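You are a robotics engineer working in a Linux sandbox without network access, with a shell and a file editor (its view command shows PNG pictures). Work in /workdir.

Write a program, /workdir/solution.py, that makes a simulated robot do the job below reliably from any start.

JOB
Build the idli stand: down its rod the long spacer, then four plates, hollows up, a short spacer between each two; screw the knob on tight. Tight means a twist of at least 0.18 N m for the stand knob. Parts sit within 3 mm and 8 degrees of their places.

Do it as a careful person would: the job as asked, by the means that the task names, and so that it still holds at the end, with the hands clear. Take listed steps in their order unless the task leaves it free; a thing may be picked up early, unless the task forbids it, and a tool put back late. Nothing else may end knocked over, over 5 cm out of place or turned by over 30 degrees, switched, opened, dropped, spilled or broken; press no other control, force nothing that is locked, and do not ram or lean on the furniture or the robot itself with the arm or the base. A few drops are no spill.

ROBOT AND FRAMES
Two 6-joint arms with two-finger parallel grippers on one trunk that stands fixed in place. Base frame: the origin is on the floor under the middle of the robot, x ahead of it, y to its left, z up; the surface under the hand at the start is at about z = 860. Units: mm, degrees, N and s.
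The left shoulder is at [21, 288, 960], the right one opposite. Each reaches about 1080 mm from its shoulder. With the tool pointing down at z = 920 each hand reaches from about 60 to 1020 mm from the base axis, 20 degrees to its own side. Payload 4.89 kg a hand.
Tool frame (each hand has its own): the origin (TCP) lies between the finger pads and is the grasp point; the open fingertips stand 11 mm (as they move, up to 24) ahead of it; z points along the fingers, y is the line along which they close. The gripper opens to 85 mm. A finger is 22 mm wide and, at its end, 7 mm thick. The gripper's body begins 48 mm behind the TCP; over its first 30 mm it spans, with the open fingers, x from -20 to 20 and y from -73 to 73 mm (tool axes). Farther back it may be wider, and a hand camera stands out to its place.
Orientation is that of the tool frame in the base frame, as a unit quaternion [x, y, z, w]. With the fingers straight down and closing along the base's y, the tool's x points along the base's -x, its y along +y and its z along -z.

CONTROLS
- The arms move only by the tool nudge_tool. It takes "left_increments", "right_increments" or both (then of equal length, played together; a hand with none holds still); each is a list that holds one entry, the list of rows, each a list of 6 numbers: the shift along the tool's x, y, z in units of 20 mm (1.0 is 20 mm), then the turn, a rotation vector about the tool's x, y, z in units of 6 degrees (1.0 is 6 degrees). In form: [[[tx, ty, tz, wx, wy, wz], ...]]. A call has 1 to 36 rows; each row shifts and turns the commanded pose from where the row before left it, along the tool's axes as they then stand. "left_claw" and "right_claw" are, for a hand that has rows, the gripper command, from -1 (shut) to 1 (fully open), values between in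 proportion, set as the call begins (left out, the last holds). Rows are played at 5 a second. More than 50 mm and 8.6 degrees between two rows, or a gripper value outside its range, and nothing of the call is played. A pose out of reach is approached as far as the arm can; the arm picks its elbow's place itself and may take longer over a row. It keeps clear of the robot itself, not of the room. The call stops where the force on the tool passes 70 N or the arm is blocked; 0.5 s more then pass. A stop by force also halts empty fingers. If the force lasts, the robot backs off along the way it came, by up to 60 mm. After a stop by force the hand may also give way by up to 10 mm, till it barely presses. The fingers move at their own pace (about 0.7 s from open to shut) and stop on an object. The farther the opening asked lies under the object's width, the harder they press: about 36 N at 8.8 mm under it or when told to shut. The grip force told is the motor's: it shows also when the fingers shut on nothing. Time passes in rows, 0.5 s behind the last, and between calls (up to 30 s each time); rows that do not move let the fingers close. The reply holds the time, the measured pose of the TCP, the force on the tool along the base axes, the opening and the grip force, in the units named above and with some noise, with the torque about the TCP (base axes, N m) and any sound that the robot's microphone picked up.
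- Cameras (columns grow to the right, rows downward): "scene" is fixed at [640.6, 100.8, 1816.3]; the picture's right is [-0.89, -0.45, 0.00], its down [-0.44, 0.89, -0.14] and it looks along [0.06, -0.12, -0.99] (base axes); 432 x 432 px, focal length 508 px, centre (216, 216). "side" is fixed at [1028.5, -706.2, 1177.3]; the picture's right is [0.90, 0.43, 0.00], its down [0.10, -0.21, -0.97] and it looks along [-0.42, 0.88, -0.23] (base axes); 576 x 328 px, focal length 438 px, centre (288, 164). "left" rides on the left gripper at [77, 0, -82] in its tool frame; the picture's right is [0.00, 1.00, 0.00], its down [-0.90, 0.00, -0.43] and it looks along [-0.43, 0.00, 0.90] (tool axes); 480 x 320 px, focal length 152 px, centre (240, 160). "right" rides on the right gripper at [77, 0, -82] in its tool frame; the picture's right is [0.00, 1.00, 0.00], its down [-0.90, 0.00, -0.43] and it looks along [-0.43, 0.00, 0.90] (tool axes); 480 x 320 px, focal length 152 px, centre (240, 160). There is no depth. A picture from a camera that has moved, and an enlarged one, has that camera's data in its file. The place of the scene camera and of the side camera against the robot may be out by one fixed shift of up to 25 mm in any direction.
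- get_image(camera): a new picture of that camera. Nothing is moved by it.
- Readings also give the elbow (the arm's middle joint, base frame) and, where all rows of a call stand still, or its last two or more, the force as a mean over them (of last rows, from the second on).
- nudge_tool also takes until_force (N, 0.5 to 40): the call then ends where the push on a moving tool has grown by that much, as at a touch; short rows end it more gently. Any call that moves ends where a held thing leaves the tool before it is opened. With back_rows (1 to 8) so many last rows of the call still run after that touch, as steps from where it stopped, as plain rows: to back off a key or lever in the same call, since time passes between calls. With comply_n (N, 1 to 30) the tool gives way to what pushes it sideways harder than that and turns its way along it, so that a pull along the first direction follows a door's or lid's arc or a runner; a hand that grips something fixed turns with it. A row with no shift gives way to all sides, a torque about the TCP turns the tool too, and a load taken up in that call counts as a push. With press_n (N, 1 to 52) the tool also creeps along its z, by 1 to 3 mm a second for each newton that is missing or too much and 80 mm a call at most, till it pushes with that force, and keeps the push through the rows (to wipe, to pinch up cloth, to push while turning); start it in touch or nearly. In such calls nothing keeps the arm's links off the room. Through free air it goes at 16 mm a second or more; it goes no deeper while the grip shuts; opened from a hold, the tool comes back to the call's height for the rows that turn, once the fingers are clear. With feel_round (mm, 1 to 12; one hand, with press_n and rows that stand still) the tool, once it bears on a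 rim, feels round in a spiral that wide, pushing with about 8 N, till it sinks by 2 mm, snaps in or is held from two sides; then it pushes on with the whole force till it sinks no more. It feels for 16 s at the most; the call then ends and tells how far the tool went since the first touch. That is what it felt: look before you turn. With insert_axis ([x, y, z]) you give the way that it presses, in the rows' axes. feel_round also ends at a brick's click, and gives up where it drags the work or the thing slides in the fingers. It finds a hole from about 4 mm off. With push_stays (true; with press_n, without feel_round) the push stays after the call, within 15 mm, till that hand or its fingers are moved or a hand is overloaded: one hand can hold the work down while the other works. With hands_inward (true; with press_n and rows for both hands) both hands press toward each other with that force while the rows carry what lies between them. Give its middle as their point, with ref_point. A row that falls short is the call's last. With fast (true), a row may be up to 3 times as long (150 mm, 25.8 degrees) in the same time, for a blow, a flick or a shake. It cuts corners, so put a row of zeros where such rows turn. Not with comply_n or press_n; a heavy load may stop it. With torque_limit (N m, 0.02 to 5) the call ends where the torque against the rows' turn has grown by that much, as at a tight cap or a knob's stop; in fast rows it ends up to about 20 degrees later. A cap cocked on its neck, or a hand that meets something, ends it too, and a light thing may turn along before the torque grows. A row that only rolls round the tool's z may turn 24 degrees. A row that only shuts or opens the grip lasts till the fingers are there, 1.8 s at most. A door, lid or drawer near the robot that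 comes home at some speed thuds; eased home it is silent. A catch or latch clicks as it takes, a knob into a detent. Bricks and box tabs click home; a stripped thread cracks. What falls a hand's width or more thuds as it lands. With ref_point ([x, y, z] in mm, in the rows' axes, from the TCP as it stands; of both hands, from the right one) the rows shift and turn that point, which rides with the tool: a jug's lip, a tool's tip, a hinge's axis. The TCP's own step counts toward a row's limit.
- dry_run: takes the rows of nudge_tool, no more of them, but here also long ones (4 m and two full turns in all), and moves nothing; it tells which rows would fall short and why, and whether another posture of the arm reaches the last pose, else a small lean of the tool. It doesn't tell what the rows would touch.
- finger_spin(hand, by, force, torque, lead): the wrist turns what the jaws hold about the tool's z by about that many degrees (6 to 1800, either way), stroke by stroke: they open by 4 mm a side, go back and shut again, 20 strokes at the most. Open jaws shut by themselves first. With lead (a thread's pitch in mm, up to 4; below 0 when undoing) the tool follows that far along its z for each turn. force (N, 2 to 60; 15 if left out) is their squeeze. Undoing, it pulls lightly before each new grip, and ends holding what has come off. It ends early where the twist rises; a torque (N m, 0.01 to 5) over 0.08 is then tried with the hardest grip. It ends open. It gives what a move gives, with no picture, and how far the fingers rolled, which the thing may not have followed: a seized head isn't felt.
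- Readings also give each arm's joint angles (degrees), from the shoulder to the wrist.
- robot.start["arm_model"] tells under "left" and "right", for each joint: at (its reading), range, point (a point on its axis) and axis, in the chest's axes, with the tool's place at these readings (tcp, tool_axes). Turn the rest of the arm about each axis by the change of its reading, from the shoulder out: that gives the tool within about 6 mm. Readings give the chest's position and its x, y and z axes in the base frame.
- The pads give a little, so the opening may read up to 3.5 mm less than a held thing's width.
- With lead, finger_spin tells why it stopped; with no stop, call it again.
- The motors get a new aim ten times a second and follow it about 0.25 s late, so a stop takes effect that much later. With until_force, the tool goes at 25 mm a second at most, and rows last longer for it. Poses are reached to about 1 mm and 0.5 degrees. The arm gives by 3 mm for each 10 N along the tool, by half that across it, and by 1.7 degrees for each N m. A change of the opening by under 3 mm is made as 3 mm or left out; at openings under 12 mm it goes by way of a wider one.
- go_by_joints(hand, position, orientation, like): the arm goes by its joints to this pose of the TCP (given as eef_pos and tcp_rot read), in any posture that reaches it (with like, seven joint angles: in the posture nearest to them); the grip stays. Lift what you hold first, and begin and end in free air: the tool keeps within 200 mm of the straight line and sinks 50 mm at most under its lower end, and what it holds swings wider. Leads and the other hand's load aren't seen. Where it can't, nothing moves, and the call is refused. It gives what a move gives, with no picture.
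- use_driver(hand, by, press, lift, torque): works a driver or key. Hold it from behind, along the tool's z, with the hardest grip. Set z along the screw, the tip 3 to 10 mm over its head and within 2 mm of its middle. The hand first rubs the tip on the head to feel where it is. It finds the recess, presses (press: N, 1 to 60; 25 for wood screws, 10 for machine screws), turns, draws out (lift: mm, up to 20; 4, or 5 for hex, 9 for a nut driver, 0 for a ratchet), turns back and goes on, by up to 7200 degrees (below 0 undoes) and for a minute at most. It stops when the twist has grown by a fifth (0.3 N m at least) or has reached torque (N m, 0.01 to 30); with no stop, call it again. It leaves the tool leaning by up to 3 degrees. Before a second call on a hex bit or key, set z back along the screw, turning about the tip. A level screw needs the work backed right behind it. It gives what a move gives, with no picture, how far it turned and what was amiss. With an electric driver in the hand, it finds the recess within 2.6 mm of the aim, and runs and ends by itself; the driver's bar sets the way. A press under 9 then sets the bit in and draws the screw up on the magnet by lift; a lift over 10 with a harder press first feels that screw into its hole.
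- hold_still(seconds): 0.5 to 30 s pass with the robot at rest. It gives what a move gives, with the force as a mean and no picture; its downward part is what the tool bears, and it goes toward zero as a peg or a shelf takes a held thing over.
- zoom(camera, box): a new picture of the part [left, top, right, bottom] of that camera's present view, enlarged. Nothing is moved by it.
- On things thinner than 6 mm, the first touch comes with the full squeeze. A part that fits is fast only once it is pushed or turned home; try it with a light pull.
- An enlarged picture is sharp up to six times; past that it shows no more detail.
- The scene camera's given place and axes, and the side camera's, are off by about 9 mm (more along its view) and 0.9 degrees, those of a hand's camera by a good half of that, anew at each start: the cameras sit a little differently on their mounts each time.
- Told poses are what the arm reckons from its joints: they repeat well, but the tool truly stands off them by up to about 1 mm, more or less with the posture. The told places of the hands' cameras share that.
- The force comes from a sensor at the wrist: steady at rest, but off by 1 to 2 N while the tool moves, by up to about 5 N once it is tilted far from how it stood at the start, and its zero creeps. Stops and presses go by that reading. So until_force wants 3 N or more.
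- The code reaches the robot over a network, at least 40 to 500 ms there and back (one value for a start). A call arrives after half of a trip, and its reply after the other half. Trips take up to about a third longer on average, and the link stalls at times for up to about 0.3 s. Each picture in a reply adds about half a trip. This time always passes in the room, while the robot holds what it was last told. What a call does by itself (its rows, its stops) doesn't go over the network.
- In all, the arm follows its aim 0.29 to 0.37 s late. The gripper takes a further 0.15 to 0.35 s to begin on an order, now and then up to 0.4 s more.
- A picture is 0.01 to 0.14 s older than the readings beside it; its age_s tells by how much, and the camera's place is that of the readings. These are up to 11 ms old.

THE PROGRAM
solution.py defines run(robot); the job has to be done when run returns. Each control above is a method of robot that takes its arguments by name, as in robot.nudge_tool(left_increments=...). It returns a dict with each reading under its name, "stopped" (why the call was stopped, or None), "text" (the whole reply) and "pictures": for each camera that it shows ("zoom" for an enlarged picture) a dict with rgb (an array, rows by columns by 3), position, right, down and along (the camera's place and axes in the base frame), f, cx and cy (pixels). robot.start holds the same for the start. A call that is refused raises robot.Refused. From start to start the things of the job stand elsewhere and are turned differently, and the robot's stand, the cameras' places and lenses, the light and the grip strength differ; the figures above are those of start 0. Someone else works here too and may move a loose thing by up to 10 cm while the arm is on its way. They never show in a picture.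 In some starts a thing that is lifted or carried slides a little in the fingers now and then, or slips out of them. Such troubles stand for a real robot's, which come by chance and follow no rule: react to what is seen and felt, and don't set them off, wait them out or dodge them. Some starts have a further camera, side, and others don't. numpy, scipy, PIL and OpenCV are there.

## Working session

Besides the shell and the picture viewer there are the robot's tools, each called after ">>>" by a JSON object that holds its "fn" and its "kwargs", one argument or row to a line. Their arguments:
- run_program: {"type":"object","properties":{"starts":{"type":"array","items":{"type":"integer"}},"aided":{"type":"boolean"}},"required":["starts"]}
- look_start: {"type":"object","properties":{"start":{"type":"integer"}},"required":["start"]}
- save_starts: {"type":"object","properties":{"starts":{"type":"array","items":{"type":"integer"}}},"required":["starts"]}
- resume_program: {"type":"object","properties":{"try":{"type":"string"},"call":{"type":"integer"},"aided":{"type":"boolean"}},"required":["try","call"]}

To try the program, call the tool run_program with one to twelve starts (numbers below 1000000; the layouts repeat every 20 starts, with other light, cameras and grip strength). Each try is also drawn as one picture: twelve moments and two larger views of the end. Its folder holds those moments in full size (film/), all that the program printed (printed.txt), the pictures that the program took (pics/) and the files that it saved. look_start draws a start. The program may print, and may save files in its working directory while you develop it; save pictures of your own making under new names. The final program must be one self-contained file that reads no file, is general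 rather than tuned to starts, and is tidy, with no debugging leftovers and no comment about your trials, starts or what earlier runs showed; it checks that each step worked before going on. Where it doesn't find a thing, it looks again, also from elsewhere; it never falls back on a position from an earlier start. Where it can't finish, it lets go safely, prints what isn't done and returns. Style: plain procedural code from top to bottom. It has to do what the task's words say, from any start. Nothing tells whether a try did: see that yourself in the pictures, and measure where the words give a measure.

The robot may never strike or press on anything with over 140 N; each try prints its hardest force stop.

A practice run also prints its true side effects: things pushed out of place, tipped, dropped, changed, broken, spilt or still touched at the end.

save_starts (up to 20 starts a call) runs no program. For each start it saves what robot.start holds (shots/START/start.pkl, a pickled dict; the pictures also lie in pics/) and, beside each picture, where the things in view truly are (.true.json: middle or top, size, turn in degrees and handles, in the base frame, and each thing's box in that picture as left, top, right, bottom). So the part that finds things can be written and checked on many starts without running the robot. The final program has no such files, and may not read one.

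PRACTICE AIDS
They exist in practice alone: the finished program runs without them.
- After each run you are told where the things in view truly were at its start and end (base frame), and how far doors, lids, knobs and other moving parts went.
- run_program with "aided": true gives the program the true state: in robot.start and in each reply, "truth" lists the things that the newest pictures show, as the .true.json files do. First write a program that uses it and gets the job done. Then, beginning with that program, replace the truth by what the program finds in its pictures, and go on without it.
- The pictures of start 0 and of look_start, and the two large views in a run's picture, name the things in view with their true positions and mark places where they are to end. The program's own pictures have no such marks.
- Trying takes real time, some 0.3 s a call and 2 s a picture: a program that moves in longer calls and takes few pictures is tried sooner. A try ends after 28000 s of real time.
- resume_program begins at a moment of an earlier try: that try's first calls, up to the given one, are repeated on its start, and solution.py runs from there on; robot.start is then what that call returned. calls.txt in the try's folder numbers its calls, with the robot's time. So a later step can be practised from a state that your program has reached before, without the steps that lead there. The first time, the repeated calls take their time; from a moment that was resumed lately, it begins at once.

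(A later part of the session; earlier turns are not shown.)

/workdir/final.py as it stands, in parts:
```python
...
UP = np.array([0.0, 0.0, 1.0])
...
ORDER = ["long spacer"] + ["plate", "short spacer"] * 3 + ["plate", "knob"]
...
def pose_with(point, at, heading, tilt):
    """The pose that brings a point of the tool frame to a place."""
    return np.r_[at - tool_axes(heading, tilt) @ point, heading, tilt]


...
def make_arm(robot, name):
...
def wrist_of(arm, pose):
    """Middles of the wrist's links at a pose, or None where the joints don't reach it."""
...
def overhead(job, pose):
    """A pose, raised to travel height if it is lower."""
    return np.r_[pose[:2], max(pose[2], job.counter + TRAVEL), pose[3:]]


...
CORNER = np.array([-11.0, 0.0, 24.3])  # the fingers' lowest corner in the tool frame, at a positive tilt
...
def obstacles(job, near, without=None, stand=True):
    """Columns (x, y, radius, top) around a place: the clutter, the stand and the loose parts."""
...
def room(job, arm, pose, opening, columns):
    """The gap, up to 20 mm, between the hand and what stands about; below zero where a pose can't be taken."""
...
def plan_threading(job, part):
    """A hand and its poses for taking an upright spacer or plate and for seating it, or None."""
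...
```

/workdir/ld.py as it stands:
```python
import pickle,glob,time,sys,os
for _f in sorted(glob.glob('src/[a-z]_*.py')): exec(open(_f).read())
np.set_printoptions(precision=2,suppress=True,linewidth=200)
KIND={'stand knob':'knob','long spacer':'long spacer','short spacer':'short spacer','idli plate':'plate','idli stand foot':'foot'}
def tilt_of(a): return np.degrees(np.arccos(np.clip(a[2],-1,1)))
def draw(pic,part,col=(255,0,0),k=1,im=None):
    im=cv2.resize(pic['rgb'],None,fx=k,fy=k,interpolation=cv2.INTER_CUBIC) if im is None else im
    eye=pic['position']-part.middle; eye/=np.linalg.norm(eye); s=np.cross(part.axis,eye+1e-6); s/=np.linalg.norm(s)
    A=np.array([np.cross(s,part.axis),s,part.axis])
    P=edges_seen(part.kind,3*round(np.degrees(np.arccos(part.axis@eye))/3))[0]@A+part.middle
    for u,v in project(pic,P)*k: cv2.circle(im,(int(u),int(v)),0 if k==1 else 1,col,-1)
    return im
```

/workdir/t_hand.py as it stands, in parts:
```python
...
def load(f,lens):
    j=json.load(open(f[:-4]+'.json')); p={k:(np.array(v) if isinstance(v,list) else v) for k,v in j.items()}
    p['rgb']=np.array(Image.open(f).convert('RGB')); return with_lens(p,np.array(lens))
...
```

>>> {"fn": "run_program", "kwargs": {
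  "starts": [43,44,54,40,41,51,58,52],
  "aided": true
}}

```text
start 43: the program ran to its end; ended at 774 s after 330 calls; force stops 0; side effects: none; picture: runs/015_start43/film.png
truly, at the start (base frame, mm): long spacer middle [725.0, 10.0, 881.0], turned -90.0 degrees; idli plate middle [700.0, 275.0, 880.0], turned -90.0 degrees; short spacer middle [665.0, -50.0, 875.0], turned -90.0 degrees; idli plate middle [850.0, 275.0, 880.0], turned -65.0 degrees; short spacer middle [673.0, -106.0, 875.0], turned -63.0 degrees; idli plate middle [850.0, 100.0, 880.0], turned -40.0 degrees; short spacer middle [665.0, 10.0, 875.0], turned -90.0 degrees; idli plate middle [850.0, -75.0, 880.0], turned -15.0 degrees; stand knob middle [636.0, -211.0, 874.0], turned 166.0 degrees; coconut half middle [690.0, -340.0, 885.0], turned -90.0 degrees; idli stand foot middle [700.0, 100.0, 944.0], turned -90.0 degrees; peanut meal bowl middle [650.0, -440.0, 879.0], turned -90.0 degrees; blue parts board middle [775.0, 100.0, 864.0], turned -90.0 degrees; coconut scraper crank middle [910.0, -277.0, 970.0], turned to 0.0 degrees (shut 0.0, open 360.0)
truly, at the end (base frame, mm): long spacer middle [759.0, 90.0, 875.0], turned -172.0 degrees; idli plate middle [700.0, 275.0, 880.0], turned -90.0 degrees; short spacer middle [665.0, -50.0, 875.0], turned -90.0 degrees; idli plate middle [850.0, 275.0, 880.0], turned -65.0 degrees; short spacer middle [673.0, -106.0, 875.0], turned -63.0 degrees; idli plate middle [534.0, 150.0, 872.0], turned -37.0 degrees; short spacer middle [665.0, 10.0, 875.0], turned -90.0 degrees; idli plate middle [850.0, -75.0, 880.0], turned -15.0 degrees; stand knob middle [636.0, -211.0, 874.0], turned 166.0 degrees;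 peanut meal bowl middle [650.0, -440.0, 879.0], turned -90.0 degrees; coconut half middle [690.0, -340.0, 885.0], turned -90.0 degrees
truly, parts that move: coconut scraper crank turns from 0 (shut) to 360 (open) degrees: 0 at the start, 0 to 0 on the way, 0 at the end; lime press lever turns from 0 (shut) to 100 (open) degrees: 100 at the start, 100 to 100 on the way, 100 at the end; coffee mill crank turns from 0 (shut) to 360 (open) degrees: 0 at the start, 0 to 0 on the way, 0 at the end; puri press lid turns from 0 (shut) to 100 (open) degrees: 100 at the start, 100 to 100 on the way, 100 at the end
Not finished: the long spacer lies where no hand can take it. Still to be put on: long spacer, plate, short spacer, plate, short spacer, plate, short spacer, plate, knob.
cpu 51

start 44: the program ran to its end; ended at 1398 s after 609 calls; force stops 0; side effects: none; picture: runs/015_start44/film.png
truly, at the start (base frame, mm): long spacer middle [625.0, -90.0, 881.0], turned -90.0 degrees; idli plate middle [600.0, 175.0, 880.0], turned -90.0 degrees; short spacer middle [565.0, -150.0, 875.0], turned -90.0 degrees; idli plate middle [750.0, 175.0, 880.0], turned -65.0 degrees; short spacer middle [583.0, -210.0, 875.0], turned -94.0 degrees; idli plate middle [750.0, 0.0, 880.0], turned -40.0 degrees; short spacer middle [565.0, -90.0, 875.0], turned -90.0 degrees; idli plate middle [750.0, -175.0, 880.0], turned -15.0 degrees; stand knob middle [469.0, -142.0, 874.0], turned 166.0 degrees; idli stand foot middle [600.0, 0.0, 944.0], turned -90.0 degrees; coconut half middle [590.0, -440.0, 885.0], turned -90.0 degrees; blue parts board middle [675.0, 0.0, 864.0], turned -90.0 degrees; peanut meal bowl middle [550.0, -540.0, 879.0], turned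 -90.0 degrees; coconut scraper crank middle [810.0, -377.0, 970.0], turned to 0.0 degrees (shut 0.0, open 360.0)
truly, at the end (base frame, mm): long spacer middle [600.0, 3.0, 893.0], turned -93.0 degrees; idli plate middle [601.0, 2.0, 910.0], turned -80.0 degrees; short spacer middle [601.0, 2.0, 959.0], turned -60.0 degrees; idli plate middle [601.0, 2.0, 940.0], turned -96.0 degrees; short spacer middle [601.0, 2.0, 989.0], turned -85.0 degrees; idli plate middle [600.0, 2.0, 970.0], turned -9.0 degrees; short spacer middle [601.0, 2.0, 929.0], turned -96.0 degrees; idli plate middle [601.0, 2.0, 1000.0], turned 9.0 degrees; stand knob middle [601.0, 2.0, 1026.0], turned 46.0 degrees; coconut half middle [590.0, -440.0, 885.0], turned -90.0 degrees; peanut meal bowl middle [550.0, -540.0, 879.0], turned -90.0 degrees; round rolling board middle [635.0, 500.0, 877.0], turned -90.0 degrees; oil bowl middle [550.0, 675.0, 880.0], turned -90.0 degrees
truly, parts that move: coconut scraper crank turns from 0 (shut) to 360 (open) degrees: 0 at the start, 0 to 0 on the way, 0 at the end; coffee mill crank turns from 0 (shut) to 360 (open) degrees: 0 at the start, 0 to 0 on the way, 0 at the end; lime press lever turns from 0 (shut) to 100 (open) degrees: 100 at the start, 100 to 100 on the way, 100 at the end; puri press lid turns from 0 (shut) to 100 (open) degrees: 100 at the start, 100 to 100 on the way, 100 at the end
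The stand is built; its knob took a twist of 0.27 N m.
cpu 32

start 54: the program ran to its end; ended at 1442 s after 636 calls; force stops 0; side effects: none; picture: runs/015_start54/film.png
truly, at the start (base frame, mm): long spacer middle [721.0, 71.0, 881.0], turned -171.0 degrees; idli plate middle [700.0, 325.0, 880.0], turned -90.0 degrees; short spacer middle [665.0, 0.0, 875.0], turned -90.0 degrees; idli plate middle [860.0, 356.0, 880.0], turned 10.0 degrees; short spacer middle [665.0, -60.0, 875.0], turned -90.0 degrees; idli plate middle [850.0, 150.0, 880.0], turned -40.0 degrees; short spacer middle [665.0, 60.0, 875.0], turned -90.0 degrees; idli plate middle [850.0, -25.0, 880.0], turned -15.0 degrees; stand knob middle [635.0, -131.0, 874.0], turned -177.0 degrees; coconut half middle [690.0, -290.0, 885.0], turned -90.0 degrees; peanut meal bowl middle [650.0, -390.0, 879.0], turned -90.0 degrees; coconut scraper crank middle [910.0, -227.0, 970.0], turned to 0.0 degrees (shut 0.0, open 360.0); idli stand foot middle [700.0, 150.0, 944.0], turned -90.0 degrees; spice box lid middle [750.0, -580.0, 932.0], turned -90.0 degrees
truly, at the end (base frame, mm): long spacer middle [699.0, 150.0, 893.0], turned 144.0 degrees; idli plate middle [700.0, 149.0, 940.0], turned -79.0 degrees; short spacer middle [700.0, 149.0, 959.0], turned -93.0 degrees; idli plate middle [700.0, 149.0, 1000.0], turned -31.0 degrees; short spacer middle [700.0, 150.0, 989.0], turned -77.0 degrees; idli plate middle [700.0, 150.0, 910.0], turned -34.0 degrees; short spacer middle [699.0, 149.0, 929.0], turned -93.0 degrees; idli plate middle [700.0, 149.0, 970.0], turned 14.0 degrees; stand knob middle [700.0, 149.0, 1026.0], turned -123.0 degrees; peanut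 meal bowl middle [650.0, -390.0, 879.0], turned -90.0 degrees
truly, parts that move: coconut scraper crank turns from 0 (shut) to 360 (open) degrees: 0 at the start, 0 to 0 on the way, 0 at the end; lime press lever turns from 0 (shut) to 100 (open) degrees: 100 at the start, 100 to 100 on the way, 100 at the end; coffee mill crank turns from 0 (shut) to 360 (open) degrees: 0 at the start, 0 to 0 on the way, 0 at the end; puri press lid turns from 0 (shut) to 100 (open) degrees: 100 at the start, 100 to 100 on the way, 100 at the end
The stand is built; its knob took a twist of 0.27 N m.
cpu 35

start 40: the program ran to its end; ended at 507 s after 204 calls; force stops 0; side effects: none; picture: runs/015_start40/film.png
truly, at the start (base frame, mm): long spacer middle [775.0, -40.0, 881.0], turned -90.0 degrees; idli plate middle [750.0, 225.0, 880.0], turned -90.0 degrees; short spacer middle [732.0, -90.0, 875.0], turned -52.0 degrees; idli plate middle [907.0, 229.0, 880.0], turned -177.0 degrees; short spacer middle [723.0, -152.0, 875.0], turned -132.0 degrees; idli plate middle [900.0, 50.0, 880.0], turned -40.0 degrees; short spacer middle [722.0, -26.0, 875.0], turned -104.0 degrees; idli plate middle [900.0, -125.0, 880.0], turned -15.0 degrees; stand knob middle [730.0, -201.0, 882.0], turned 51.0 degrees; coconut half middle [740.0, -390.0, 885.0], turned -90.0 degrees; peanut meal bowl middle [700.0, -490.0, 879.0], turned -90.0 degrees; idli stand foot middle [750.0, 50.0, 944.0], turned -90.0 degrees
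truly, at the end (base frame, mm): long spacer middle [750.0, 51.0, 893.0], turned -95.0 degrees; idli plate middle [750.0, 51.0, 910.0], turned -83.0 degrees; short spacer middle [586.0, -109.0, 867.0], turned -51.0 degrees; idli plate middle [907.0, 229.0, 880.0], turned -177.0 degrees; short spacer middle [723.0, -152.0, 875.0], turned -132.0 degrees; idli plate middle [900.0, 50.0, 880.0], turned -40.0 degrees; short spacer middle [722.0, -26.0, 875.0], turned -104.0 degrees; idli plate middle [900.0, -125.0, 880.0], turned -15.0 degrees; stand knob middle [730.0, -201.0, 882.0], turned 51.0 degrees; peanut meal bowl middle [700.0, -490.0, 879.0], turned -90.0 degrees
truly, parts that move: coconut scraper crank turns from 0 (shut) to 360 (open) degrees: 0 at the start, 0 to 0 on the way, 0 at the end; coffee mill crank turns from 0 (shut) to 360 (open) degrees: 0 at the start, 0 to 0 on the way, 0 at the end
Not finished: the short spacer lies where no hand can take it. Still to be put on: short spacer, plate, short spacer, plate, short spacer, plate, knob.
cpu 37

start 41: the program ran to its end; ended at 579 s after 237 calls; force stops 0; side effects: none; picture: runs/015_start41/film.png
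truly, at the start (base frame, mm): long spacer middle [775.0, -40.0, 881.0], turned -90.0 degrees; idli plate middle [750.0, 225.0, 880.0], turned -90.0 degrees; short spacer middle [712.0, -92.0, 875.0], turned 83.0 degrees; idli plate middle [900.0, 225.0, 880.0], turned -65.0 degrees; short spacer middle [715.0, -160.0, 875.0], turned -90.0 degrees; idli plate middle [900.0, 50.0, 880.0], turned -40.0 degrees; short spacer middle [698.0, -32.0, 875.0], turned -14.0 degrees; idli plate middle [900.0, -125.0, 880.0], turned -15.0 degrees; stand knob middle [755.0, -162.0, 882.0], turned 169.0 degrees; coconut half middle [740.0, -390.0, 885.0], turned -90.0 degrees; idli stand foot middle [750.0, 50.0, 944.0], turned -90.0 degrees; peanut meal bowl middle [700.0, -490.0, 879.0], turned -90.0 degrees
truly, at the end (base frame, mm): long spacer middle [750.0, 50.0, 893.0], turned -97.0 degrees; idli plate middle [750.0, 50.0, 910.0], turned -85.0 degrees; short spacer middle [712.0, -92.0, 875.0], turned 83.0 degrees; idli plate middle [900.0, 225.0, 880.0], turned -65.0 degrees; short spacer middle [715.0, -160.0, 875.0], turned -90.0 degrees; idli plate middle [900.0, 50.0, 880.0], turned -40.0 degrees; short spacer middle [750.0, 50.0, 929.0], turned -7.0 degrees; idli plate middle [900.0, -125.0, 880.0], turned -15.0 degrees; stand knob middle [755.0, -162.0, 882.0], turned 169.0 degrees; peanut meal bowl middle [700.0, -490.0, 879.0], turned -90.0 degrees
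truly, parts that move: coconut scraper crank turns from 0 (shut) to 360 (open) degrees: 0 at the start, 0 to 0 on the way, 0 at the end; coffee mill crank turns from 0 (shut) to 360 (open) degrees: 0 at the start, 0 to 0 on the way, 0 at the end
Not finished: the plate lies where no hand can take it. Still to be put on: plate, short spacer, plate, short spacer, plate, knob.
cpu 19

start 51: the program ran to its end; ended at 724 s after 272 calls; force stops 0; side effects: none; picture: runs/015_start51/film.png
truly, at the start (base frame, mm): long spacer middle [775.0, 10.0, 881.0], turned -90.0 degrees; idli plate middle [750.0, 275.0, 880.0], turned -90.0 degrees; short spacer middle [715.0, -50.0, 875.0], turned -90.0 degrees; idli plate middle [900.0, 275.0, 880.0], turned -65.0 degrees; short spacer middle [715.0, -110.0, 875.0], turned -90.0 degrees; idli plate middle [900.0, 100.0, 880.0], turned -40.0 degrees; short spacer middle [733.0, -4.0, 875.0], turned 104.0 degrees; idli plate middle [900.0, -75.0, 880.0], turned -15.0 degrees; stand knob middle [767.0, -155.0, 882.0], turned 76.0 degrees; coconut half middle [740.0, -340.0, 885.0], turned -90.0 degrees; idli stand foot middle [750.0, 100.0, 944.0], turned -90.0 degrees; peanut meal bowl middle [700.0, -440.0, 879.0], turned -90.0 degrees
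truly, at the end (base frame, mm): long spacer middle [750.0, 100.0, 893.0], turned -70.0 degrees; idli plate middle [750.0, 100.0, 940.0], turned -86.0 degrees; short spacer middle [750.0, 100.0, 959.0], turned -99.0 degrees; idli plate middle [900.0, 275.0, 880.0], turned -65.0 degrees; short spacer middle [715.0, -110.0, 875.0], turned -90.0 degrees; idli plate middle [750.0, 100.0, 910.0], turned -39.0 degrees; short spacer middle [750.0, 100.0, 929.0], turned 93.0 degrees; idli plate middle [900.0, -75.0, 880.0], turned -15.0 degrees; stand knob middle [767.0, -155.0, 882.0], turned 76.0 degrees; peanut meal bowl middle [700.0, -440.0, 879.0], turned -90.0 degrees
truly, parts that move: coconut scraper crank turns from 0 (shut) to 360 (open) degrees: 0 at the start, 0 to 0 on the way, 0 at the end; lime press lever turns from 0 (shut) to 100 (open) degrees: 100 at the start, 100 to 100 on the way, 100 at the end; coffee mill crank turns from 0 (shut) to 360 (open) degrees: 0 at the start, 0 to 0 on the way, 0 at the end; puri press lid turns from 0 (shut) to 100 (open) degrees: 100 at the start, 100 to 100 on the way, 100 at the end
Not finished: the plate lies where no hand can take it. Still to be put on: plate, short spacer, plate, knob.
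cpu 18

start 58: the program ran to its end; ended at 1662 s after 627 calls; force stops 0; side effects: none; picture: runs/015_start58/film.png
truly, at the start (base frame, mm): long spacer middle [775.0, 110.0, 881.0], turned -90.0 degrees; idli plate middle [750.0, 375.0, 880.0], turned -90.0 degrees; short spacer middle [724.0, 37.0, 875.0], turned -46.0 degrees; idli plate middle [900.0, 375.0, 880.0], turned -65.0 degrees; short spacer middle [715.0, -10.0, 875.0], turned -90.0 degrees; idli plate middle [900.0, 200.0, 880.0], turned -40.0 degrees; short spacer middle [725.0, 98.0, 875.0], turned -87.0 degrees; idli plate middle [900.0, 25.0, 880.0], turned -15.0 degrees; stand knob middle [767.0, -36.0, 882.0], turned 37.0 degrees; coconut half middle [740.0, -240.0, 885.0], turned -90.0 degrees; idli stand foot middle [750.0, 200.0, 944.0], turned -90.0 degrees; peanut meal bowl middle [700.0, -340.0, 879.0], turned -90.0 degrees; blue parts board middle [825.0, 200.0, 864.0], turned -90.0 degrees
truly, at the end (base frame, mm): long spacer middle [751.0, 200.0, 893.0], turned -87.0 degrees; idli plate middle [750.0, 200.0, 940.0], turned -92.0 degrees; short spacer middle [750.0, 200.0, 959.0], turned -56.0 degrees; idli plate middle [750.0, 200.0, 1000.0], turned -102.0 degrees; short spacer middle [751.0, 200.0, 989.0], turned -97.0 degrees; idli plate middle [751.0, 200.0, 910.0], turned -46.0 degrees; short spacer middle [750.0, 200.0, 929.0], turned -99.0 degrees; idli plate middle [750.0, 200.0, 970.0], turned -42.0 degrees; stand knob middle [751.0, 200.0, 1026.0], turned 6.0 degrees
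truly, parts that move: coconut scraper crank turns from 0 (shut) to 360 (open) degrees: 0 at the start, 0 to 0 on the way, 0 at the end; lime press lever turns from 0 (shut) to 100 (open) degrees: 100 at the start, 100 to 100 on the way, 100 at the end; coffee mill crank turns from 0 (shut) to 360 (open) degrees: 0 at the start, 0 to 0 on the way, 0 at the end; puri press lid turns from 0 (shut) to 100 (open) degrees: 100 at the start, 100 to 100 on the way, 100 at the end
The stand is built; its knob took a twist of 0.31 N m.
cpu 30

start 52: the program ran to its end; ended at 1104 s after 489 calls; force stops 0; side effects: none; picture: runs/015_start52/film.png
truly, at the start (base frame, mm): long spacer middle [675.0, -90.0, 881.0], turned -90.0 degrees; idli plate middle [650.0, 175.0, 880.0], turned -90.0 degrees; short spacer middle [615.0, -150.0, 875.0], turned -90.0 degrees; idli plate middle [800.0, 175.0, 880.0], turned -65.0 degrees; short spacer middle [615.0, -210.0, 875.0], turned -90.0 degrees; idli plate middle [800.0, 0.0, 880.0], turned -40.0 degrees; short spacer middle [615.0, -90.0, 875.0], turned -90.0 degrees; idli plate middle [800.0, -175.0, 880.0], turned -15.0 degrees; stand knob middle [581.0, -309.0, 874.0], turned 57.0 degrees; coconut half middle [640.0, -440.0, 885.0], turned -90.0 degrees; peanut meal bowl middle [600.0, -540.0, 879.0], turned -90.0 degrees; idli stand foot middle [650.0, 0.0, 944.0], turned -90.0 degrees; coconut scraper crank middle [860.0, -377.0, 970.0], turned to 0.0 degrees (shut 0.0, open 360.0); blue parts board middle [725.0, 0.0, 864.0], turned -90.0 degrees
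truly, at the end (base frame, mm): long spacer middle [649.0, 0.0, 893.0], turned -94.0 degrees; idli plate middle [649.0, 1.0, 910.0], turned -78.0 degrees; short spacer middle [648.0, 0.0, 959.0], turned -94.0 degrees; idli plate middle [648.0, 0.0, 940.0], turned -92.0 degrees; short spacer middle [649.0, 0.0, 989.0], turned -78.0 degrees; idli plate middle [649.0, 0.0, 970.0], turned -6.0 degrees; short spacer middle [648.0, 0.0, 929.0], turned -94.0 degrees; idli plate middle [649.0, 0.0, 1000.0], turned 13.0 degrees; stand knob middle [648.0, 0.0, 1026.0], turned 175.0 degrees; peanut meal bowl middle [600.0, -540.0, 879.0], turned -90.0 degrees; coconut half middle [640.0, -440.0, 885.0], turned -90.0 degrees; round rolling board middle [685.0, 500.0, 877.0], turned -90.0 degrees; oil bowl middle [600.0, 675.0, 880.0], turned -90.0 degrees
truly, parts that move: coconut scraper crank turns from 0 (shut) to 360 (open) degrees: 0 at the start, 0 to 0 on the way, 0 at the end; third top prep drawer slides from 0 (shut) to 290 (open) mm: 0 at the start, 0 to 0 on the way, 0 at the end; coffee mill crank turns from 0 (shut) to 360 (open) degrees: 0 at the start, 0 to 0 on the way, 0 at the end; second top prep drawer slides from 0 (shut) to 290 (open) mm: 0 at the start, 0 to 0 on the way, 0 at the end; puri press lid turns from 0 (shut) to 100 (open) degrees: 100 at the start, 100 to 100 on the way, 100 at the end
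The stand is built; its knob took a twist of 0.27 N m.
cpu 27
```

```bash
cd /workdir; grep -v "fit_loose\|inspect\|enlist" runs/015_start43/log.txt | cut -c1-200 | head -120
```

```text
   6    12 - trace_board (pic,pic) = True (array([775.,  49.]), array([151., 209.])) 
   6    12 > take_stock 
  21    31   - calibrate left = None [2.05, 3.13, 3.49, 0.08, -0.12, -0.22] 859.96 
  36    52   - calibrate right = None [-0.25, -2.73, 7.82, 0.18, 0.11, 0.01] 859.82 
  36    52   - trace_board [..] = True (array([773.,  53.]), array([212., 148.])) 
  36    52   - trace_front [..] = None 344.9998779296875 
  43    65   - fit_near rod = rod@[ 699.8   99.8 1020.9] lean0.0 fit0.95 (err[-0.2 -0.2 -0.3] T0)  
  49    77     - fit_near plate = plate@[699.8 274.7 880.6] lean0.3 fit1.82 (err[-0.2 -0.3  0.6] T0)  
  56    95     - fit_near plate = plate@[ 695.9 -348.7  872.4] lean0.9 fit0.25 (err[-154.1 -273.7   -7.6] T0)  
  65   122     - fit_near plate = plate@[849.4  99.8 880.7] lean0.3 fit1.73 (err[-0.6 -0.2  0.7] T0)  
  73   140     - fit_near plate = plate@[849.5 274.8 880.8] lean0.3 fit1.67 (err[-0.5 -0.2  0.8] T0)  
  82   165     - fit_near plate = plate@[849.7 -74.9 880.2] lean0.5 fit1.61 (err[-0.3  0.1  0.2] T0)  
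 118   244   - map_clutter [..] = None 831 
 118   244 < take_stock = None  9s
 118   244 - plan_threading long spacer@[724.4   9.7 880.9] lean0.0 fit1.52 (err[-0.6 -0.3 -0.1] T0) = (right,[717.    0.9 904.9  50.   50. ],[694.1  89.9 916.9  60.   50. ])  
 118   244 > pick_up  right long spacer@[724.4   9.7 880.9] lean0.0 fit1.52 (err[-0.6 -0.3 -0.1] T0) [717.    0.9 904.9  50.   50. ]
 121   257   - feel [717.    0.9 939.9  50.   50. ] = 0.10 at[717.    0.7 940.4] F[ 1.8 -3.1  1.7] Tz0.42 op41.6 
 122   257   - fit_near long spacer = long spacer@[724.4  10.2 880.9] lean0.0 fit1.42 (err[-0.6  0.2 -0.1] T0)  
 125   264   - feel [717.    1.4 904.9  50.   50. ] = 0.04 at[717.    1.3 905.1] F[ 2.1 -2.8  1. ] Tz0.43 op29.6 
 127   268   !! STOP stopped in row 4 (right hand): the held thing left the tool; the commanded pose is now the measured one
 127   268 < pick_up = False  
 127   268 > set_down  right
 127   268 < set_down = None  
 127   268 > track_down  long spacer [724.4  10.2 880.9]
 137   294 < track_down = None  
 137   294 - plan_threading long spacer@[724.5   9.6 880.9] lean0.0 fit1.53 (err[-0.5 -0.4 -0.1] T0) = (right,[717.1   0.8 904.9  50.   50. ],[694.1  89.9 916.9  60.   50. ])  
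 137   294 > pick_up  right long spacer@[724.5   9.6 880.9] lean0.0 fit1.53 (err[-0.5 -0.4 -0.1] T0) [717.1   0.8 904.9  50.   50. ]
 141   314   - feel [717.1   0.8 939.9  50.   50. ] = 0.11 at[717.7   0.8 939.9] F[ 1.8 -3.   1.3] Tz0.43 op40.8 
 142   314   - fit_near long spacer = long spacer@[724.4  10.1 880.9] lean0.0 fit1.45 (err[-0.6  0.1 -0.1] T0)  
 145   320   - feel [717.    1.3 904.9  50.   50. ] = 0.17 at[717.4   2.  905.1] F[ 1.9 -3.4  2. ] Tz0.45 op28.8 
 147   324   !! STOP stopped in row 6 (right hand): the held thing left the tool; the commanded pose is now the measured one
 147   324 < pick_up = False  
 147   324 > set_down  right
 147   324 < set_down = None  
 147   324 > track_down  long spacer [724.4  10.1 880.9]
 157   350 < track_down = None  
 157   350 - plan_threading long spacer@[725.   10.5 880.9] lean0.0 fit1.48 (err[-1.  -0.5 -0.1] T0) = (right,[717.6   1.7 904.9  50.   50. ],[694.1  89.9 916.9  60.   50. ])  
 157   350 > pick_up  right long spacer@[725.   10.5 880.9] lean0.0 fit1.48 (err[-1.  -0.5 -0.1] T0) [717.6   1.7 904.9  50.   50. ]
 161   372   - feel [717.6   1.7 939.9  50.   50. ] = 0.23 at[717.8   2.3 940.9] F[ 1.9 -2.7  2.2] Tz0.39 op41.6 
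 162   372   - fit_near long spacer = long spacer@[724.8  11.  880.9] lean0.0 fit1.44 (err[-1.2 -0.  -0.1] T0)  
 165   378   - feel [717.4   2.2 904.9  50.   50. ] = 0.10 at[717.9   2.3 904.9] F[ 1.4 -3.1  1.7] Tz0.38 op29.6 
 167   383   !! STOP stopped in row 11 (right hand): the held thing left the tool; the commanded pose is now the measured one
 167   383   |  heard: thud
 167   383 < pick_up = False  
 167   383 > set_down  right
 167   383 < set_down = None  
 167   383 > track_down  long spacer [724.8  11.  880.9]
 177   409   > take_stock 
 206   448     - trace_board [..] = True (array([773.,  52.]), array([213., 148.])) 
 206   448     - trace_front [..] = None 344.9998779296875 
 213   460     - fit_near rod = rod@[ 699.7  100.3 1020.9] lean0.0 fit0.91 (err[-0.3  0.3 -0.3] T0)  
 248   525       - fit_near plate = plate@[849.7 -74.7 880.2] lean0.1 fit1.82 (err[-0.3  0.3  0.2] T0)  
 257   551       - fit_near plate = plate@[849.7 274.8 880.6] lean0.4 fit1.67 (err[-0.3 -0.2  0.6] T0)  
 265   570       - fit_near plate = plate@[853.3 101.5 880.5] lean0.3 fit1.80 (err[ 0.3 -0.5  0.5] T0)  
 271   582       - fit_near plate = plate@[699.8 274.7 881. ] lean0.4 fit1.77 (err[-0.2 -0.3  1. ] T0)  
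 286   616     - map_clutter [..] = None 807 
 286   616   < take_stock = None  7s
 286   616 < track_down = None  8s
 286   616 > shift_part  long spacer@[759.1  89.6 875.5] lean87.8 fit1.27 (err[ 0.1 -0.4  0.5] T90)
 286   616   - plan_shift long spacer@[759.1  89.6 875.5] lean87.8 fit1.27 (err[ 0.1 -0.4  0.5] T90) = None  7s
 286   616   - plan_shift plate@[853.3 101.5 879.9] lean0.0 fit1.80 (err[ 0.3 -0.5 -0.1] T0) = (left,[848.6 109.7 905.8 -60.   45. ],[530.3 157.1 901.8 -60.   45. ],[535.  149.  859.9])  5s
 286   616   > pick_up  left plate@[853.3 101.5 879.9] lean0.0 fit1.80 (err[ 0.3 -0.5 -0.1] T0) [848.6 109.7 905.8 -60.   45. ]
 291   654     - feel [848.6 109.7 940.8 -60.   45. ] = 0.32 at[848.4 109.4 942.4] F[-2.  -1.9  0.9] Tz0.26 op43.2 
 292   654     - fit_near hub = hub@[853.1 100.9 879.9] lean0.0 fit1.44 (err[ 0.1 -1.1 -0.1] T0)  
 295   660     - feel [848.4 109.1 905.8 -60.   45. ] = 0.15 at[848.2 109.5 906.4] F[-1.9 -1.6  1.2] Tz0.25 op31.2 
 297   664     !! STOP stopped in row 6 (left hand): the held thing left the tool; the commanded pose is now the measured one
 297   664   < pick_up = False  
 297   664   > set_down  left [530.3 157.1 901.8 -60.   45. ]
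 297   664   < set_down = None  
 297   664   > track_down  plate [853.1 100.9 879.9]
 306   685       - fit_near plate = plate@[852.3 101.5 880.7] lean0.3 fit1.91 (err[-0.7 -0.5  0.7] T0)  
 306   685   < track_down = None  
 306   685 < shift_part = None  13s
 306   685 > shift_part  long spacer@[759.1  89.6 875.5] lean87.8 fit1.27 (err[ 0.1 -0.4  0.5] T90)
 306   685   - plan_shift long spacer@[759.1  89.6 875.5] lean87.8 fit1.27 (err[ 0.1 -0.4  0.5] T90) = None  7s
 306   685   - plan_shift plate@[852.3 101.5 879.9] lean0.0 fit1.91 (err[-0.7 -0.5 -0.1] T0) = (left,[847.6 109.6 905.8 -60.   45. ],[530.3 157.1 901.8 -60.   45. ],[535.  149.  859.9])  5s
 306   685   > pick_up  left plate@[852.3 101.5 879.9] lean0.0 fit1.91 (err[-0.7 -0.5 -0.1] T0) [847.6 109.6 905.8 -60.   45. ]
 311   723     - feel [847.6 109.6 940.8 -60.   45. ] = 0.27 at[848.  110.8 940.3] F[-1.5 -1.2  0.9] Tz0.18 op43.2 
 312   723     - fit_near hub = hub@[852.6 101.2 879.9] lean0.0 fit1.46 (err[-0.4 -0.8 -0.1] T0)  
 315   729     - feel [847.9 109.3 905.8 -60.   45. ] = 0.14 at[848.3 109.9 905.7] F[-1.9 -1.3  0.9] Tz0.22 op31.2 
 317   735   < pick_up = True  
 317   735   > set_down  left [530.3 157.1 901.8 -60.   45. ]
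 320   750     - feel [530.3 157.1 893.8 -60.   45. ] = 2.89 at[529.7 157.4 896.8] F[-1.2 -1.3  2.4] Tz0.19 op16.4 
 322   754     - feel [530.4 157.2 926.7 -60.   45. ] = 0.09 at[530.  157.4 926.6] F[-1.8 -0.8  0.4] Tz0.18 op30.8 
 323   756   < set_down = None  
 323   756   > track_down  plate [535.  149.  859.9]
 329   764       - fit_near plate = plate@[534.3 149.1 872.6] lean0.3 fit1.88 (err[ 0.3 -0.9  0.6] T0)  
 329   764   < track_down = None  
 329   764 < shift_part = None  13s
 329   764 > shift_part  long spacer@[759.1  89.6 875.5] lean87.8 fit1.27 (err[ 0.1 -0.4  0.5] T90)
 329   764   - plan_shift long spacer@[759.1  89.6 875.5] lean87.8 fit1.27 (err[ 0.1 -0.4  0.5] T90) = None  7s
 329   764 > set_down  left
 329   764 < set_down = None  
 330   774 > set_down  right
 330   774 < set_down = None  
```

View /workdir/runs/015_start43/film.png

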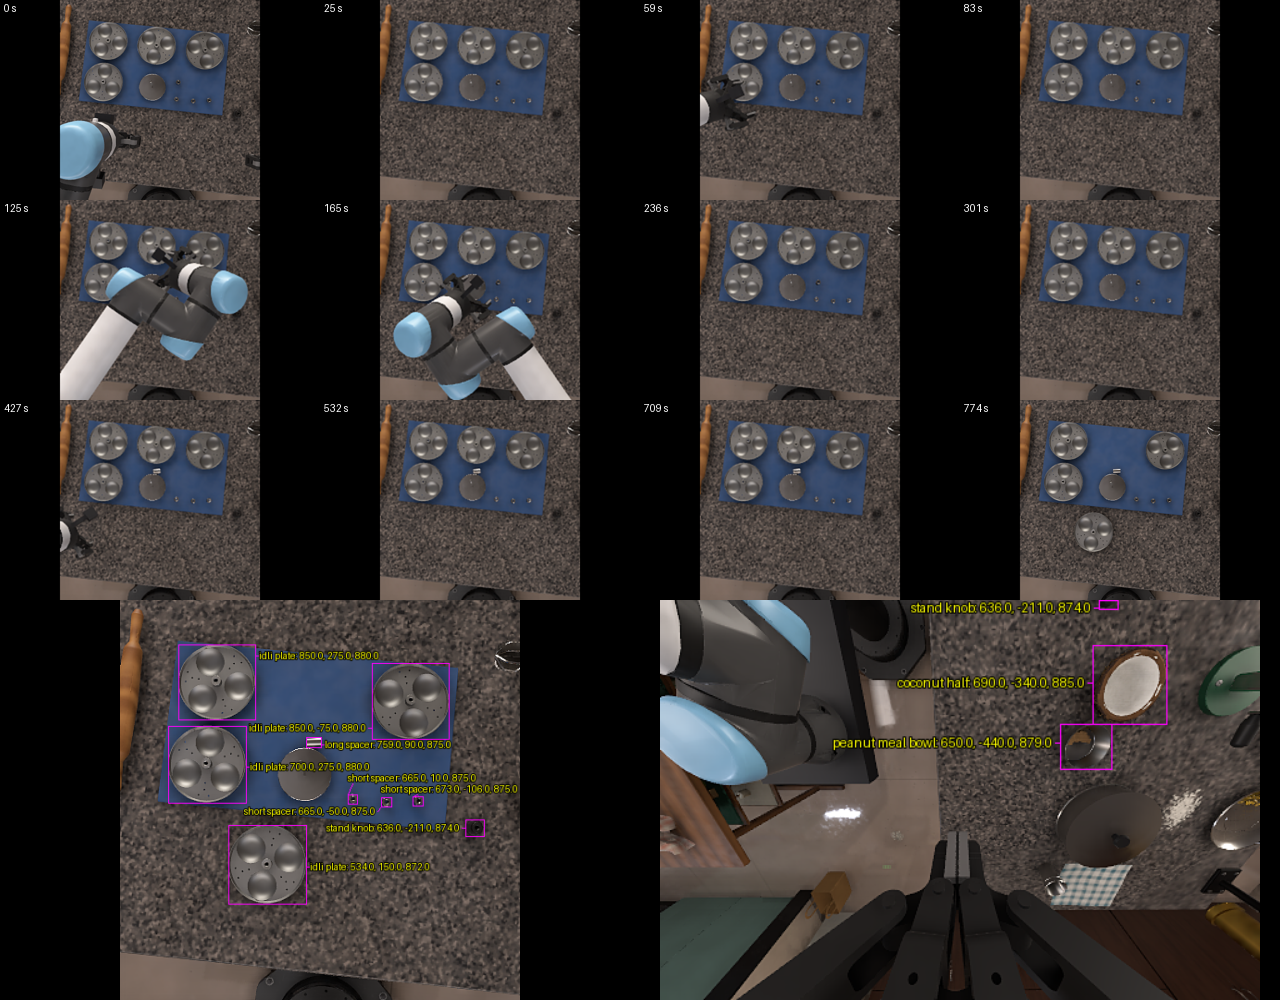

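```bash
cd /workdir && for s in 40 41 51; do echo == $s; grep  "STOP\|plan_\|enlist\|heard" runs/015_start$s/log.txt | cut -c1-200 | tail -12; done
```

```text
== 40
  98   214     - enlist short spacer@[722.3 -26.9 874.8] lean0.0 fit1.75 (err[ 0.3 -0.9 -0.2] T0) = True  
 106   234     - enlist short spacer@[732.2 -90.9 874.8] lean0.0 fit1.68 (err[ 0.2 -0.9 -0.2] T0) = True  
 114   253     - enlist long spacer@[775.1 -40.7 880.8] lean0.0 fit1.62 (err[ 0.1 -0.7 -0.2] T0) = True  
 120   266     - enlist knob@[ 730.1 -201.5  881.8] lean0.0 fit1.35 (err[ 0.1 -0.5 -0.2] T0) = True  
 120   266 - plan_threading long spacer@[775.1 -40.7 880.8] lean0.0 fit1.62 (err[ 0.1 -0.7 -0.2] T0) = (right,[769.3 -50.7 904.8  60.   50. ],[744.1  40.2 916.8  60.   50. ])  
 150   343 - plan_threading plate@[750.2 225.2 880.7] lean0.3 fit1.76 (err[0.2 0.2 0.7] T0) = (left,[745.5 233.4 906.6 -60.   45. ],[745.3  58.2 935.8 -60.   45. ])  
 179   412 - plan_threading short spacer@[722.3 -26.9 874.8] lean0.0 fit1.75 (err[ 0.3 -0.9 -0.2] T0) = None  
 179   412   - plan_shift short spacer@[722.3 -26.9 874.8] lean0.0 fit1.75 (err[ 0.3 -0.9 -0.2] T0) = None  8s
 179   412   - plan_shift short spacer@[732.2 -90.9 874.8] lean0.0 fit1.68 (err[ 0.2 -0.9 -0.2] T0) = (left,[730.7 -88.3 895.7 -60.   15. ],[ 583.7 -106.6  891.7  -60.    15. ],[ 585.2 -109.2  859.8])
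 203   495       - enlist short spacer@[ 585.5 -110.1  866.8] lean0.0 fit1.72 (err[-0.5 -1.1 -0.2] T0) = True  
 203   495 - plan_threading short spacer@[722.3 -26.9 874.8] lean0.0 fit1.75 (err[ 0.3 -0.9 -0.2] T0) = None  
 203   495   - plan_shift short spacer@[722.3 -26.9 874.8] lean0.0 fit1.75 (err[ 0.3 -0.9 -0.2] T0) = None  8s
== 41
  90   196     - enlist knob@[ 755.  -162.6  881.8] lean0.0 fit1.36 (err[ 0.  -0.6 -0.2] T0) = True  
  96   208     - enlist short spacer@[ 715.1 -160.4  874.8] lean0.0 fit1.59 (err[ 0.1 -0.4 -0.2] T0) = True  
 104   227     - enlist short spacer@[711.9 -92.3 874.8] lean0.0 fit1.58 (err[-0.1 -0.3 -0.2] T0) = True  
 110   239     - enlist short spacer@[697.9 -32.2 874.8] lean0.0 fit1.46 (err[-0.1 -0.2 -0.2] T0) = True  
 118   261     - enlist long spacer@[774.8 -39.9 880.8] lean0.0 fit1.48 (err[-0.2  0.1 -0.2] T0) = True  
 118   261 - plan_threading long spacer@[774.8 -39.9 880.8] lean0.0 fit1.48 (err[-0.2  0.1 -0.2] T0) = (right,[769.  -49.9 904.8  60.   50. ],[744.5  40.  916.8  60.   50. ])  
 148   341     - enlist long spacer@[775.  -40.1 880.8] lean0.0 fit1.52 (err[ 0.  -0.1 -0.2] T0) = True  
 148   341 - plan_threading long spacer@[775.  -40.1 880.8] lean0.0 fit1.52 (err[ 0.  -0.1 -0.2] T0) = (right,[769.2 -50.1 904.8  60.   50. ],[744.1  39.9 916.8  60.   50. ])  
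 177   418 - plan_threading plate@[750.7 224.6 880.7] lean0.3 fit1.83 (err[ 0.7 -0.4  0.7] T0) = (left,[746.  232.7 906.6 -60.   45. ],[745.6  58.  935.7 -60.   45. ])  
 206   488 - plan_threading short spacer@[697.9 -32.2 874.8] lean0.0 fit1.46 (err[-0.1 -0.2 -0.2] T0) = (right,[693.2 -40.3 894.2  60.   45. ],[745.7  41.4 948.2  60.   45. ])  
 236   566 - plan_threading plate@[900.7 224.6 880.7] lean0.4 fit1.71 (err[ 0.7 -0.4  0.7] T0) = None  
 236   566   - plan_shift plate@[900.7 224.6 880.7] lean0.4 fit1.71 (err[ 0.7 -0.4  0.7] T0) = None  6s
== 51
  84   186     - enlist short spacer@[ 715.  -109.8  874.5] lean0.0 fit1.34 (err[-0.   0.2 -0.5] T0) = True  
  92   209     - enlist short spacer@[732.9  -3.6 874.5] lean0.0 fit1.29 (err[-0.1  0.4 -0.5] T0) = True  
 100   229     - enlist short spacer@[714.9 -49.8 874.5] lean0.0 fit1.30 (err[-0.1  0.2 -0.5] T0) = True  
 108   253     - enlist knob@[ 767.1 -154.5  881.5] lean0.0 fit1.28 (err[ 0.1  0.5 -0.5] T0) = True  
 117   284     - enlist long spacer@[774.3   9.4 880.5] lean0.0 fit1.56 (err[-0.7 -0.6 -0.5] T0) = True  
 117   284 - plan_threading long spacer@[774.3   9.4 880.5] lean0.0 fit1.56 (err[-0.7 -0.6 -0.5] T0) = (right,[765.4   1.9 904.6  40.   50. ],[743.7  88.8 916.6  60.   50. ])  
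 147   372 - plan_threading plate@[899.7  98.8 879.5] lean0.0 fit1.90 (err[-0.3 -1.2 -0.5] T0) = (left,[895.  106.9 905.5 -60.   45. ],[745.1 107.4 935.5 -60.   45. ])  
 178   460 - plan_threading short spacer@[732.9  -3.6 874.5] lean0.0 fit1.29 (err[-0.1  0.4 -0.5] T0) = (right,[729.7 -12.5 894.   70.   45. ],[745.4  91.1 948.   60.   45. ])  
 208   544 - plan_threading plate@[750.  274.2 879.5] lean0.0 fit1.87 (err[ 0.  -0.8 -0.5] T0) = (left,[745.3 282.4 905.5 -60.   45. ],[745.1 107.2 965.5 -60.   45. ])  
 239   626 - plan_threading short spacer@[714.9 -49.8 874.5] lean0.0 fit1.30 (err[-0.1  0.2 -0.5] T0) = (right,[711.7 -58.6 894.   70.   45. ],[745.1  91.1 978.   60.   45. ])  
 271   711 - plan_threading plate@[900.  -74.6 879.5] lean0.0 fit1.73 (err[ 0.   0.4 -0.5] T0) = None  
 271   711   - plan_shift plate@[900.  -74.6 879.5] lean0.0 fit1.73 (err[ 0.   0.4 -0.5] T0) = None  5s
```

```bash
cd /workdir && for s in 44 54 52 58; do echo == $s; grep  "STOP\|plan_shift\|heard\|tighten\|= False\|= None  *$" runs/015_start$s/log.txt | grep -v "set_down\|twist\|take_stock\|track_down\|shift_part =" | cut -c1-200 | tail -22; done
```

```text
== 44
 103   192     - enlist short spacer@[548.1 349.5 867.6] lean60.3 fit0.56 (err[-16.9 439.5  -7.4] T0) = False  
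 103   192   < inspect = False  
 111   215     - enlist long spacer@[908.7 176.1 868. ] lean90.9 fit0.41 (err[283.7 266.1 -13. ] T0) = False  
 111   215   < inspect = False  
 117   227     - enlist knob@[577. 338. 873.] lean124.7 fit0.56 (err[108. 480.  -1.] T180) = False  
 117   227   < inspect = False  
 241   486   < in_hand = None  
 241   486 < thread = False  
 377   810   !! STOP stopped in row 13 (left hand): the held thing left the tool; the commanded pose is now the measured one
 377   810   |  heard: thud
 377   810 < pick_up = False  
 400   870   < in_hand = None  
 400   870 < thread = False  
 442   977   - plan_shift knob@[ 469.4 -141.9  874.1] lean179.3 fit1.22 (err[0.4 0.1 0.1] T180) = (right,[ 463.1 -152.9  886.8   60.    45. ],[ 600.6 -174.9  898.9   40.   -44.4],[ 591.  -183.   867.9
 454  1020     !! STOP stopped in row 18 (right hand): the held thing left the tool; the commanded pose is now the measured one
 454  1020     |  heard: thud
 463  1035       - enlist knob@[ 606.9 -172.9  881.6] lean97.4 fit0.43 (err[-23.1 -14.9  -0.4] T93) = False  
 463  1035     < inspect = False  
 507  1101   - plan_shift knob@[ 630.1 -158.3  883.4] lean92.8 fit1.47 (err[ 0.1 -0.3  1.4] T93) = (right,[ 619.9 -165.9  896.1   37.1   45. ],[ 677.4 -172.   898.7   60.   -45. ],[ 671.  -183.   867.
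 597  1370   - tighten 0.03 = 0.27 at[ 600.6    2.2 1044.2] F[-0.9 -1.4 25.5] Tz0.34 op28.8 
== 54
  72   137     - enlist plate@[ 700.  -290.8  872. ] lean0.1 fit0.25 (err[-150.  -265.8   -8. ] T0) = False  
  72   137   < inspect = False  
 132   269   < in_hand = None  
 132   269 < thread = False  
 181   397 < pick_up = False  
 189   416     - enlist plate@[843.2 168.2 887.7] lean2.3 fit0.16 (err[  8.2 -26.8   7.7] T0) = False  
 189   416   < inspect = False  
 442   930   < in_hand = None  
 442   930 < thread = False  
 509  1074   - plan_shift knob@[ 634.2 -129.8  872.9] lean67.8 fit0.99 (err[-0.8  1.2 -1.1] T67) = (left,[ 634.4 -125.1  890.3  -91.8   15. ],[686.4 -37.4 902.7 -60.   15. ],[688.7 -41.5 867.8])  5s
 531  1136   - plan_shift knob@[688.4 -40.7 881.2] lean65.7 fit1.27 (err[-0.6  1.3 -0.8] T67) = (left,[688.4 -40.7 899.2 -59.5   0. ],[756.8 328.6 894.8 -40.   60. ],[768.7 318.5 867.8])  4s
 625  1424   - tighten 0.00 = 0.27 at[ 699.4  149.  1047.2] F[-3.8  0.8 25.8] Tz0.33 op28.9 
== 52
  56    86     - enlist plate@[ 644.9 -438.7  875.6] lean1.4 fit0.27 (err[-155.1 -263.7   -4.4] T0) = False  
  56    86   < inspect = False  
 214   421   < in_hand = None  
 214   421 < thread = False  
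 366   754   - plan_shift knob@[ 581.9 -309.1  873.5] lean177.6 fit1.25 (err[ 0.9 -0.1 -0.5] T180) = (right,[ 586.4 -301.3  889.1   60.   -30. ],[ 636.7 -202.6  895.3   40.    59.7],[ 648.6 -192.6  86
 388   816   - plan_shift knob@[ 653.1 -197.1  882.1] lean92.9 fit1.40 (err[ 0.1 -0.1  0.1] T93) = (right,[ 659.9 -191.2  897.7   40.7  -30. ],[ 636.6 -202.6  895.2   40.    60. ],[ 648.6 -192.6  868.
 477  1077   - tighten 0.02 = 0.27 at[ 649.2    0.4 1043.3] F[-2.9 -2.3 24.6] Tz0.31 op28.3 
== 58
 301   790 < pick_up = False  
 308   808     - enlist knob@[722.3 -23.7 886.8] lean124.2 fit0.11 (err[-44.7  12.3   4.8] T0) = False  
 308   808   < inspect = False  
 371   952       - enlist knob@[693.7 530.4 877.5] lean31.3 fit0.57 (err[-73.3 566.4  -4.5] T0) = False  
 371   952     < inspect = False  
 440  1137 - plan_screwing knob@[766.3 -35.3 882.5] lean0.0 fit1.35 (err[-0.7  0.7  0.5] T0) = None  
 440  1137   - plan_shift knob@[766.3 -35.3 882.5] lean0.0 fit1.35 (err[-0.7  0.7  0.5] T0) = (left,[764.  -31.3 899.9 -60.   15. ],[739.7  19.  903.9 -60.   15. ],[742.   15.  868.5])  5s
 480  1273 < screw_on = False  
 613  1628   - tighten 0.00 = 0.31 at[ 750.2  200.3 1046. ] F[-1.7  1.  26.9] Tz0.34 op28.4 
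```

```bash
cd /workdir && cat > t_plan.py <<'E'
from ld import *
class R: pass
def mkjob(start,rod,parts,done,board):
    r=R(); r.start=pickle.load(open(f'shots/{start}/start.pkl','rb'))
    job=SimpleNamespace(arms=[make_arm(r,'left'),make_arm(r,'right')],counter=860.,rod=np.array([*rod,1021.]),done=done,clutter=np.zeros((0,4)),front=board[0]-430,middle=np.array(board,float))
    job.board=SimpleNamespace(middle=np.array(board,float),half=np.array([150,260.]),axes=np.eye(2))
    job.parts=[SimpleNamespace(kind=k,middle=np.array(m,float),axis=UP) for k,m in parts]
    return job
if __name__=='__main__':
    job=mkjob(1,(750,50),[('plate',(900,225,880)),('plate',(900,50,880)),('plate',(900,-125,880))],ORDER[:3],(825,50))
    for part in job.parts:
        print(part.middle,plan_threading(job,part) is not None)
        for arm in job.arms:
            print(arm.name,[(int(h),wrist_of(arm,p) is not None,wrist_of(arm,overhead(job,p)) is not None,round(room(job,arm,p,31,obstacles(job,part.middle,part)),1)) for h in arm.side*np.arange(0,130,10) for p in [pose_with(CORNER,part.middle+UP,h,45)]])
E
python3 t_plan.py; grep -n "plan_threading\|map_clutter\|trace_board" runs/015_start41/log.txt | cut -c1-200
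```

```text
[900. 225. 880.] True
left [(0, False, False, -1.0), (-10, False, False, -1.0), (-20, False, False, -1.0), (-30, True, True, np.float64(16.0)), (-40, True, True, np.float64(16.0)), (-50, True, True, np.float64(16.0)), (-60, True, True, np.float64(16.0)), (-70, True, True, np.float64(16.0)), (-80, True, True, np.float64(16.0)), (-90, True, True, np.float64(16.0)), (-100, True, False, -1.0), (-110, False, False, -1.0), (-120, False, False, -1.0)]
right [(0, False, False, -1.0), (10, False, False, -1.0), (20, False, False, -1.0), (30, False, False, -1.0), (40, False, False, -1.0), (50, True, False, -1.0), (60, False, False, -1.0), (70, False, False, -1.0), (80, False, False, -1.0), (90, False, False, -1.0), (100, False, False, -1.0), (110, False, False, -1.0), (120, False, False, -1.0)]
[900.  50. 880.] True
left [(0, False, False, -1.0), (-10, False, False, -1.0), (-20, False, False, -1.0), (-30, False, False, -1.0), (-40, True, True, np.float64(15.4)), (-50, True, True, np.float64(16.0)), (-60, True, True, np.float64(16.0)), (-70, True, True, np.float64(16.0)), (-80, True, True, np.float64(16.0)), (-90, True, True, np.float64(16.0)), (-100, True, False, -1.0), (-110, False, False, -1.0), (-120, False, False, -1.0)]
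right [(0, False, False, -1.0), (10, False, False, -1.0), (20, False, False, -1.0), (30, False, False, -1.0), (40, True, True, np.float64(15.4)), (50, True, True, np.float64(16.0)), (60, True, True, np.float64(16.0)), (70, True, True, np.float64(16.0)), (80, True, True, np.float64(16.0)), (90, True, False, -1.0), (100, False, False, -1.0), (110, False, False, -1.0), (120, False, False, -1.0)]
[ 900. -125.  880.] True
left [(0, False, False, -1.0), (-10, False, False, -1.0), (-20, False, False, -1.0), (-30, False, False, -1.0), (-40, False, False, -1.0), (-50, True, True, np.float64(-20.7)), (-60, True, True, np.float64(-37.4)), (-70, True, True, np.float64(-34.0)), (-80, True, False, -1.0), (-90, False, False, -1.0), (-100, False, False, -1.0), (-110, False, False, -1.0), (-120, False, False, -1.0)]
right [(0, False, False, -1.0), (10, False, False, -1.0), (20, False, False, -1.0), (30, True, True, np.float64(16.0)), (40, True, True, np.float64(16.0)), (50, True, True, np.float64(16.0)), (60, True, True, np.float64(16.0)), (70, True, True, np.float64(16.0)), (80, True, True, np.float64(16.0)), (90, True, True, np.float64(16.0)), (100, True, False, -1.0), (110, False, False, -1.0), (120, False, False, -1.0)]
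1:   6    12 - trace_board (pic,pic) = True (array([835.,  -5.]), array([215., 159.])) 
5:  36    54   - trace_board [..] = True (array([825.,   2.]), array([150., 213.])) 
58: 118   261   - map_clutter [..] = None 986 
60: 118   261 - plan_threading long spacer@[774.8 -39.9 880.8] lean0.0 fit1.48 (err[-0.2  0.1 -0.2] T0) = (right,[769.  -49.9 904.8  60.   50. ],[744.5  40.  916.8  60.   50. ])  
84: 148   341 - plan_threading long spacer@[775.  -40.1 880.8] lean0.0 fit1.52 (err[ 0.  -0.1 -0.2] T0) = (right,[769.2 -50.1 904.8  60.   50. ],[744.1  39.9 916.8  60.   50. ])  
102: 177   418 - plan_threading plate@[750.7 224.6 880.7] lean0.3 fit1.83 (err[ 0.7 -0.4  0.7] T0) = (left,[746.  232.7 906.6 -60.   45. ],[745.6  58.  935.7 -60.   45. ])  
120: 206   488 - plan_threading short spacer@[697.9 -32.2 874.8] lean0.0 fit1.46 (err[-0.1 -0.2 -0.2] T0) = (right,[693.2 -40.3 894.2  60.   45. ],[745.7  41.4 948.2  60.   45. ])  
138: 236   566 - plan_threading plate@[900.7 224.6 880.7] lean0.4 fit1.71 (err[ 0.7 -0.4  0.7] T0) = None  
```

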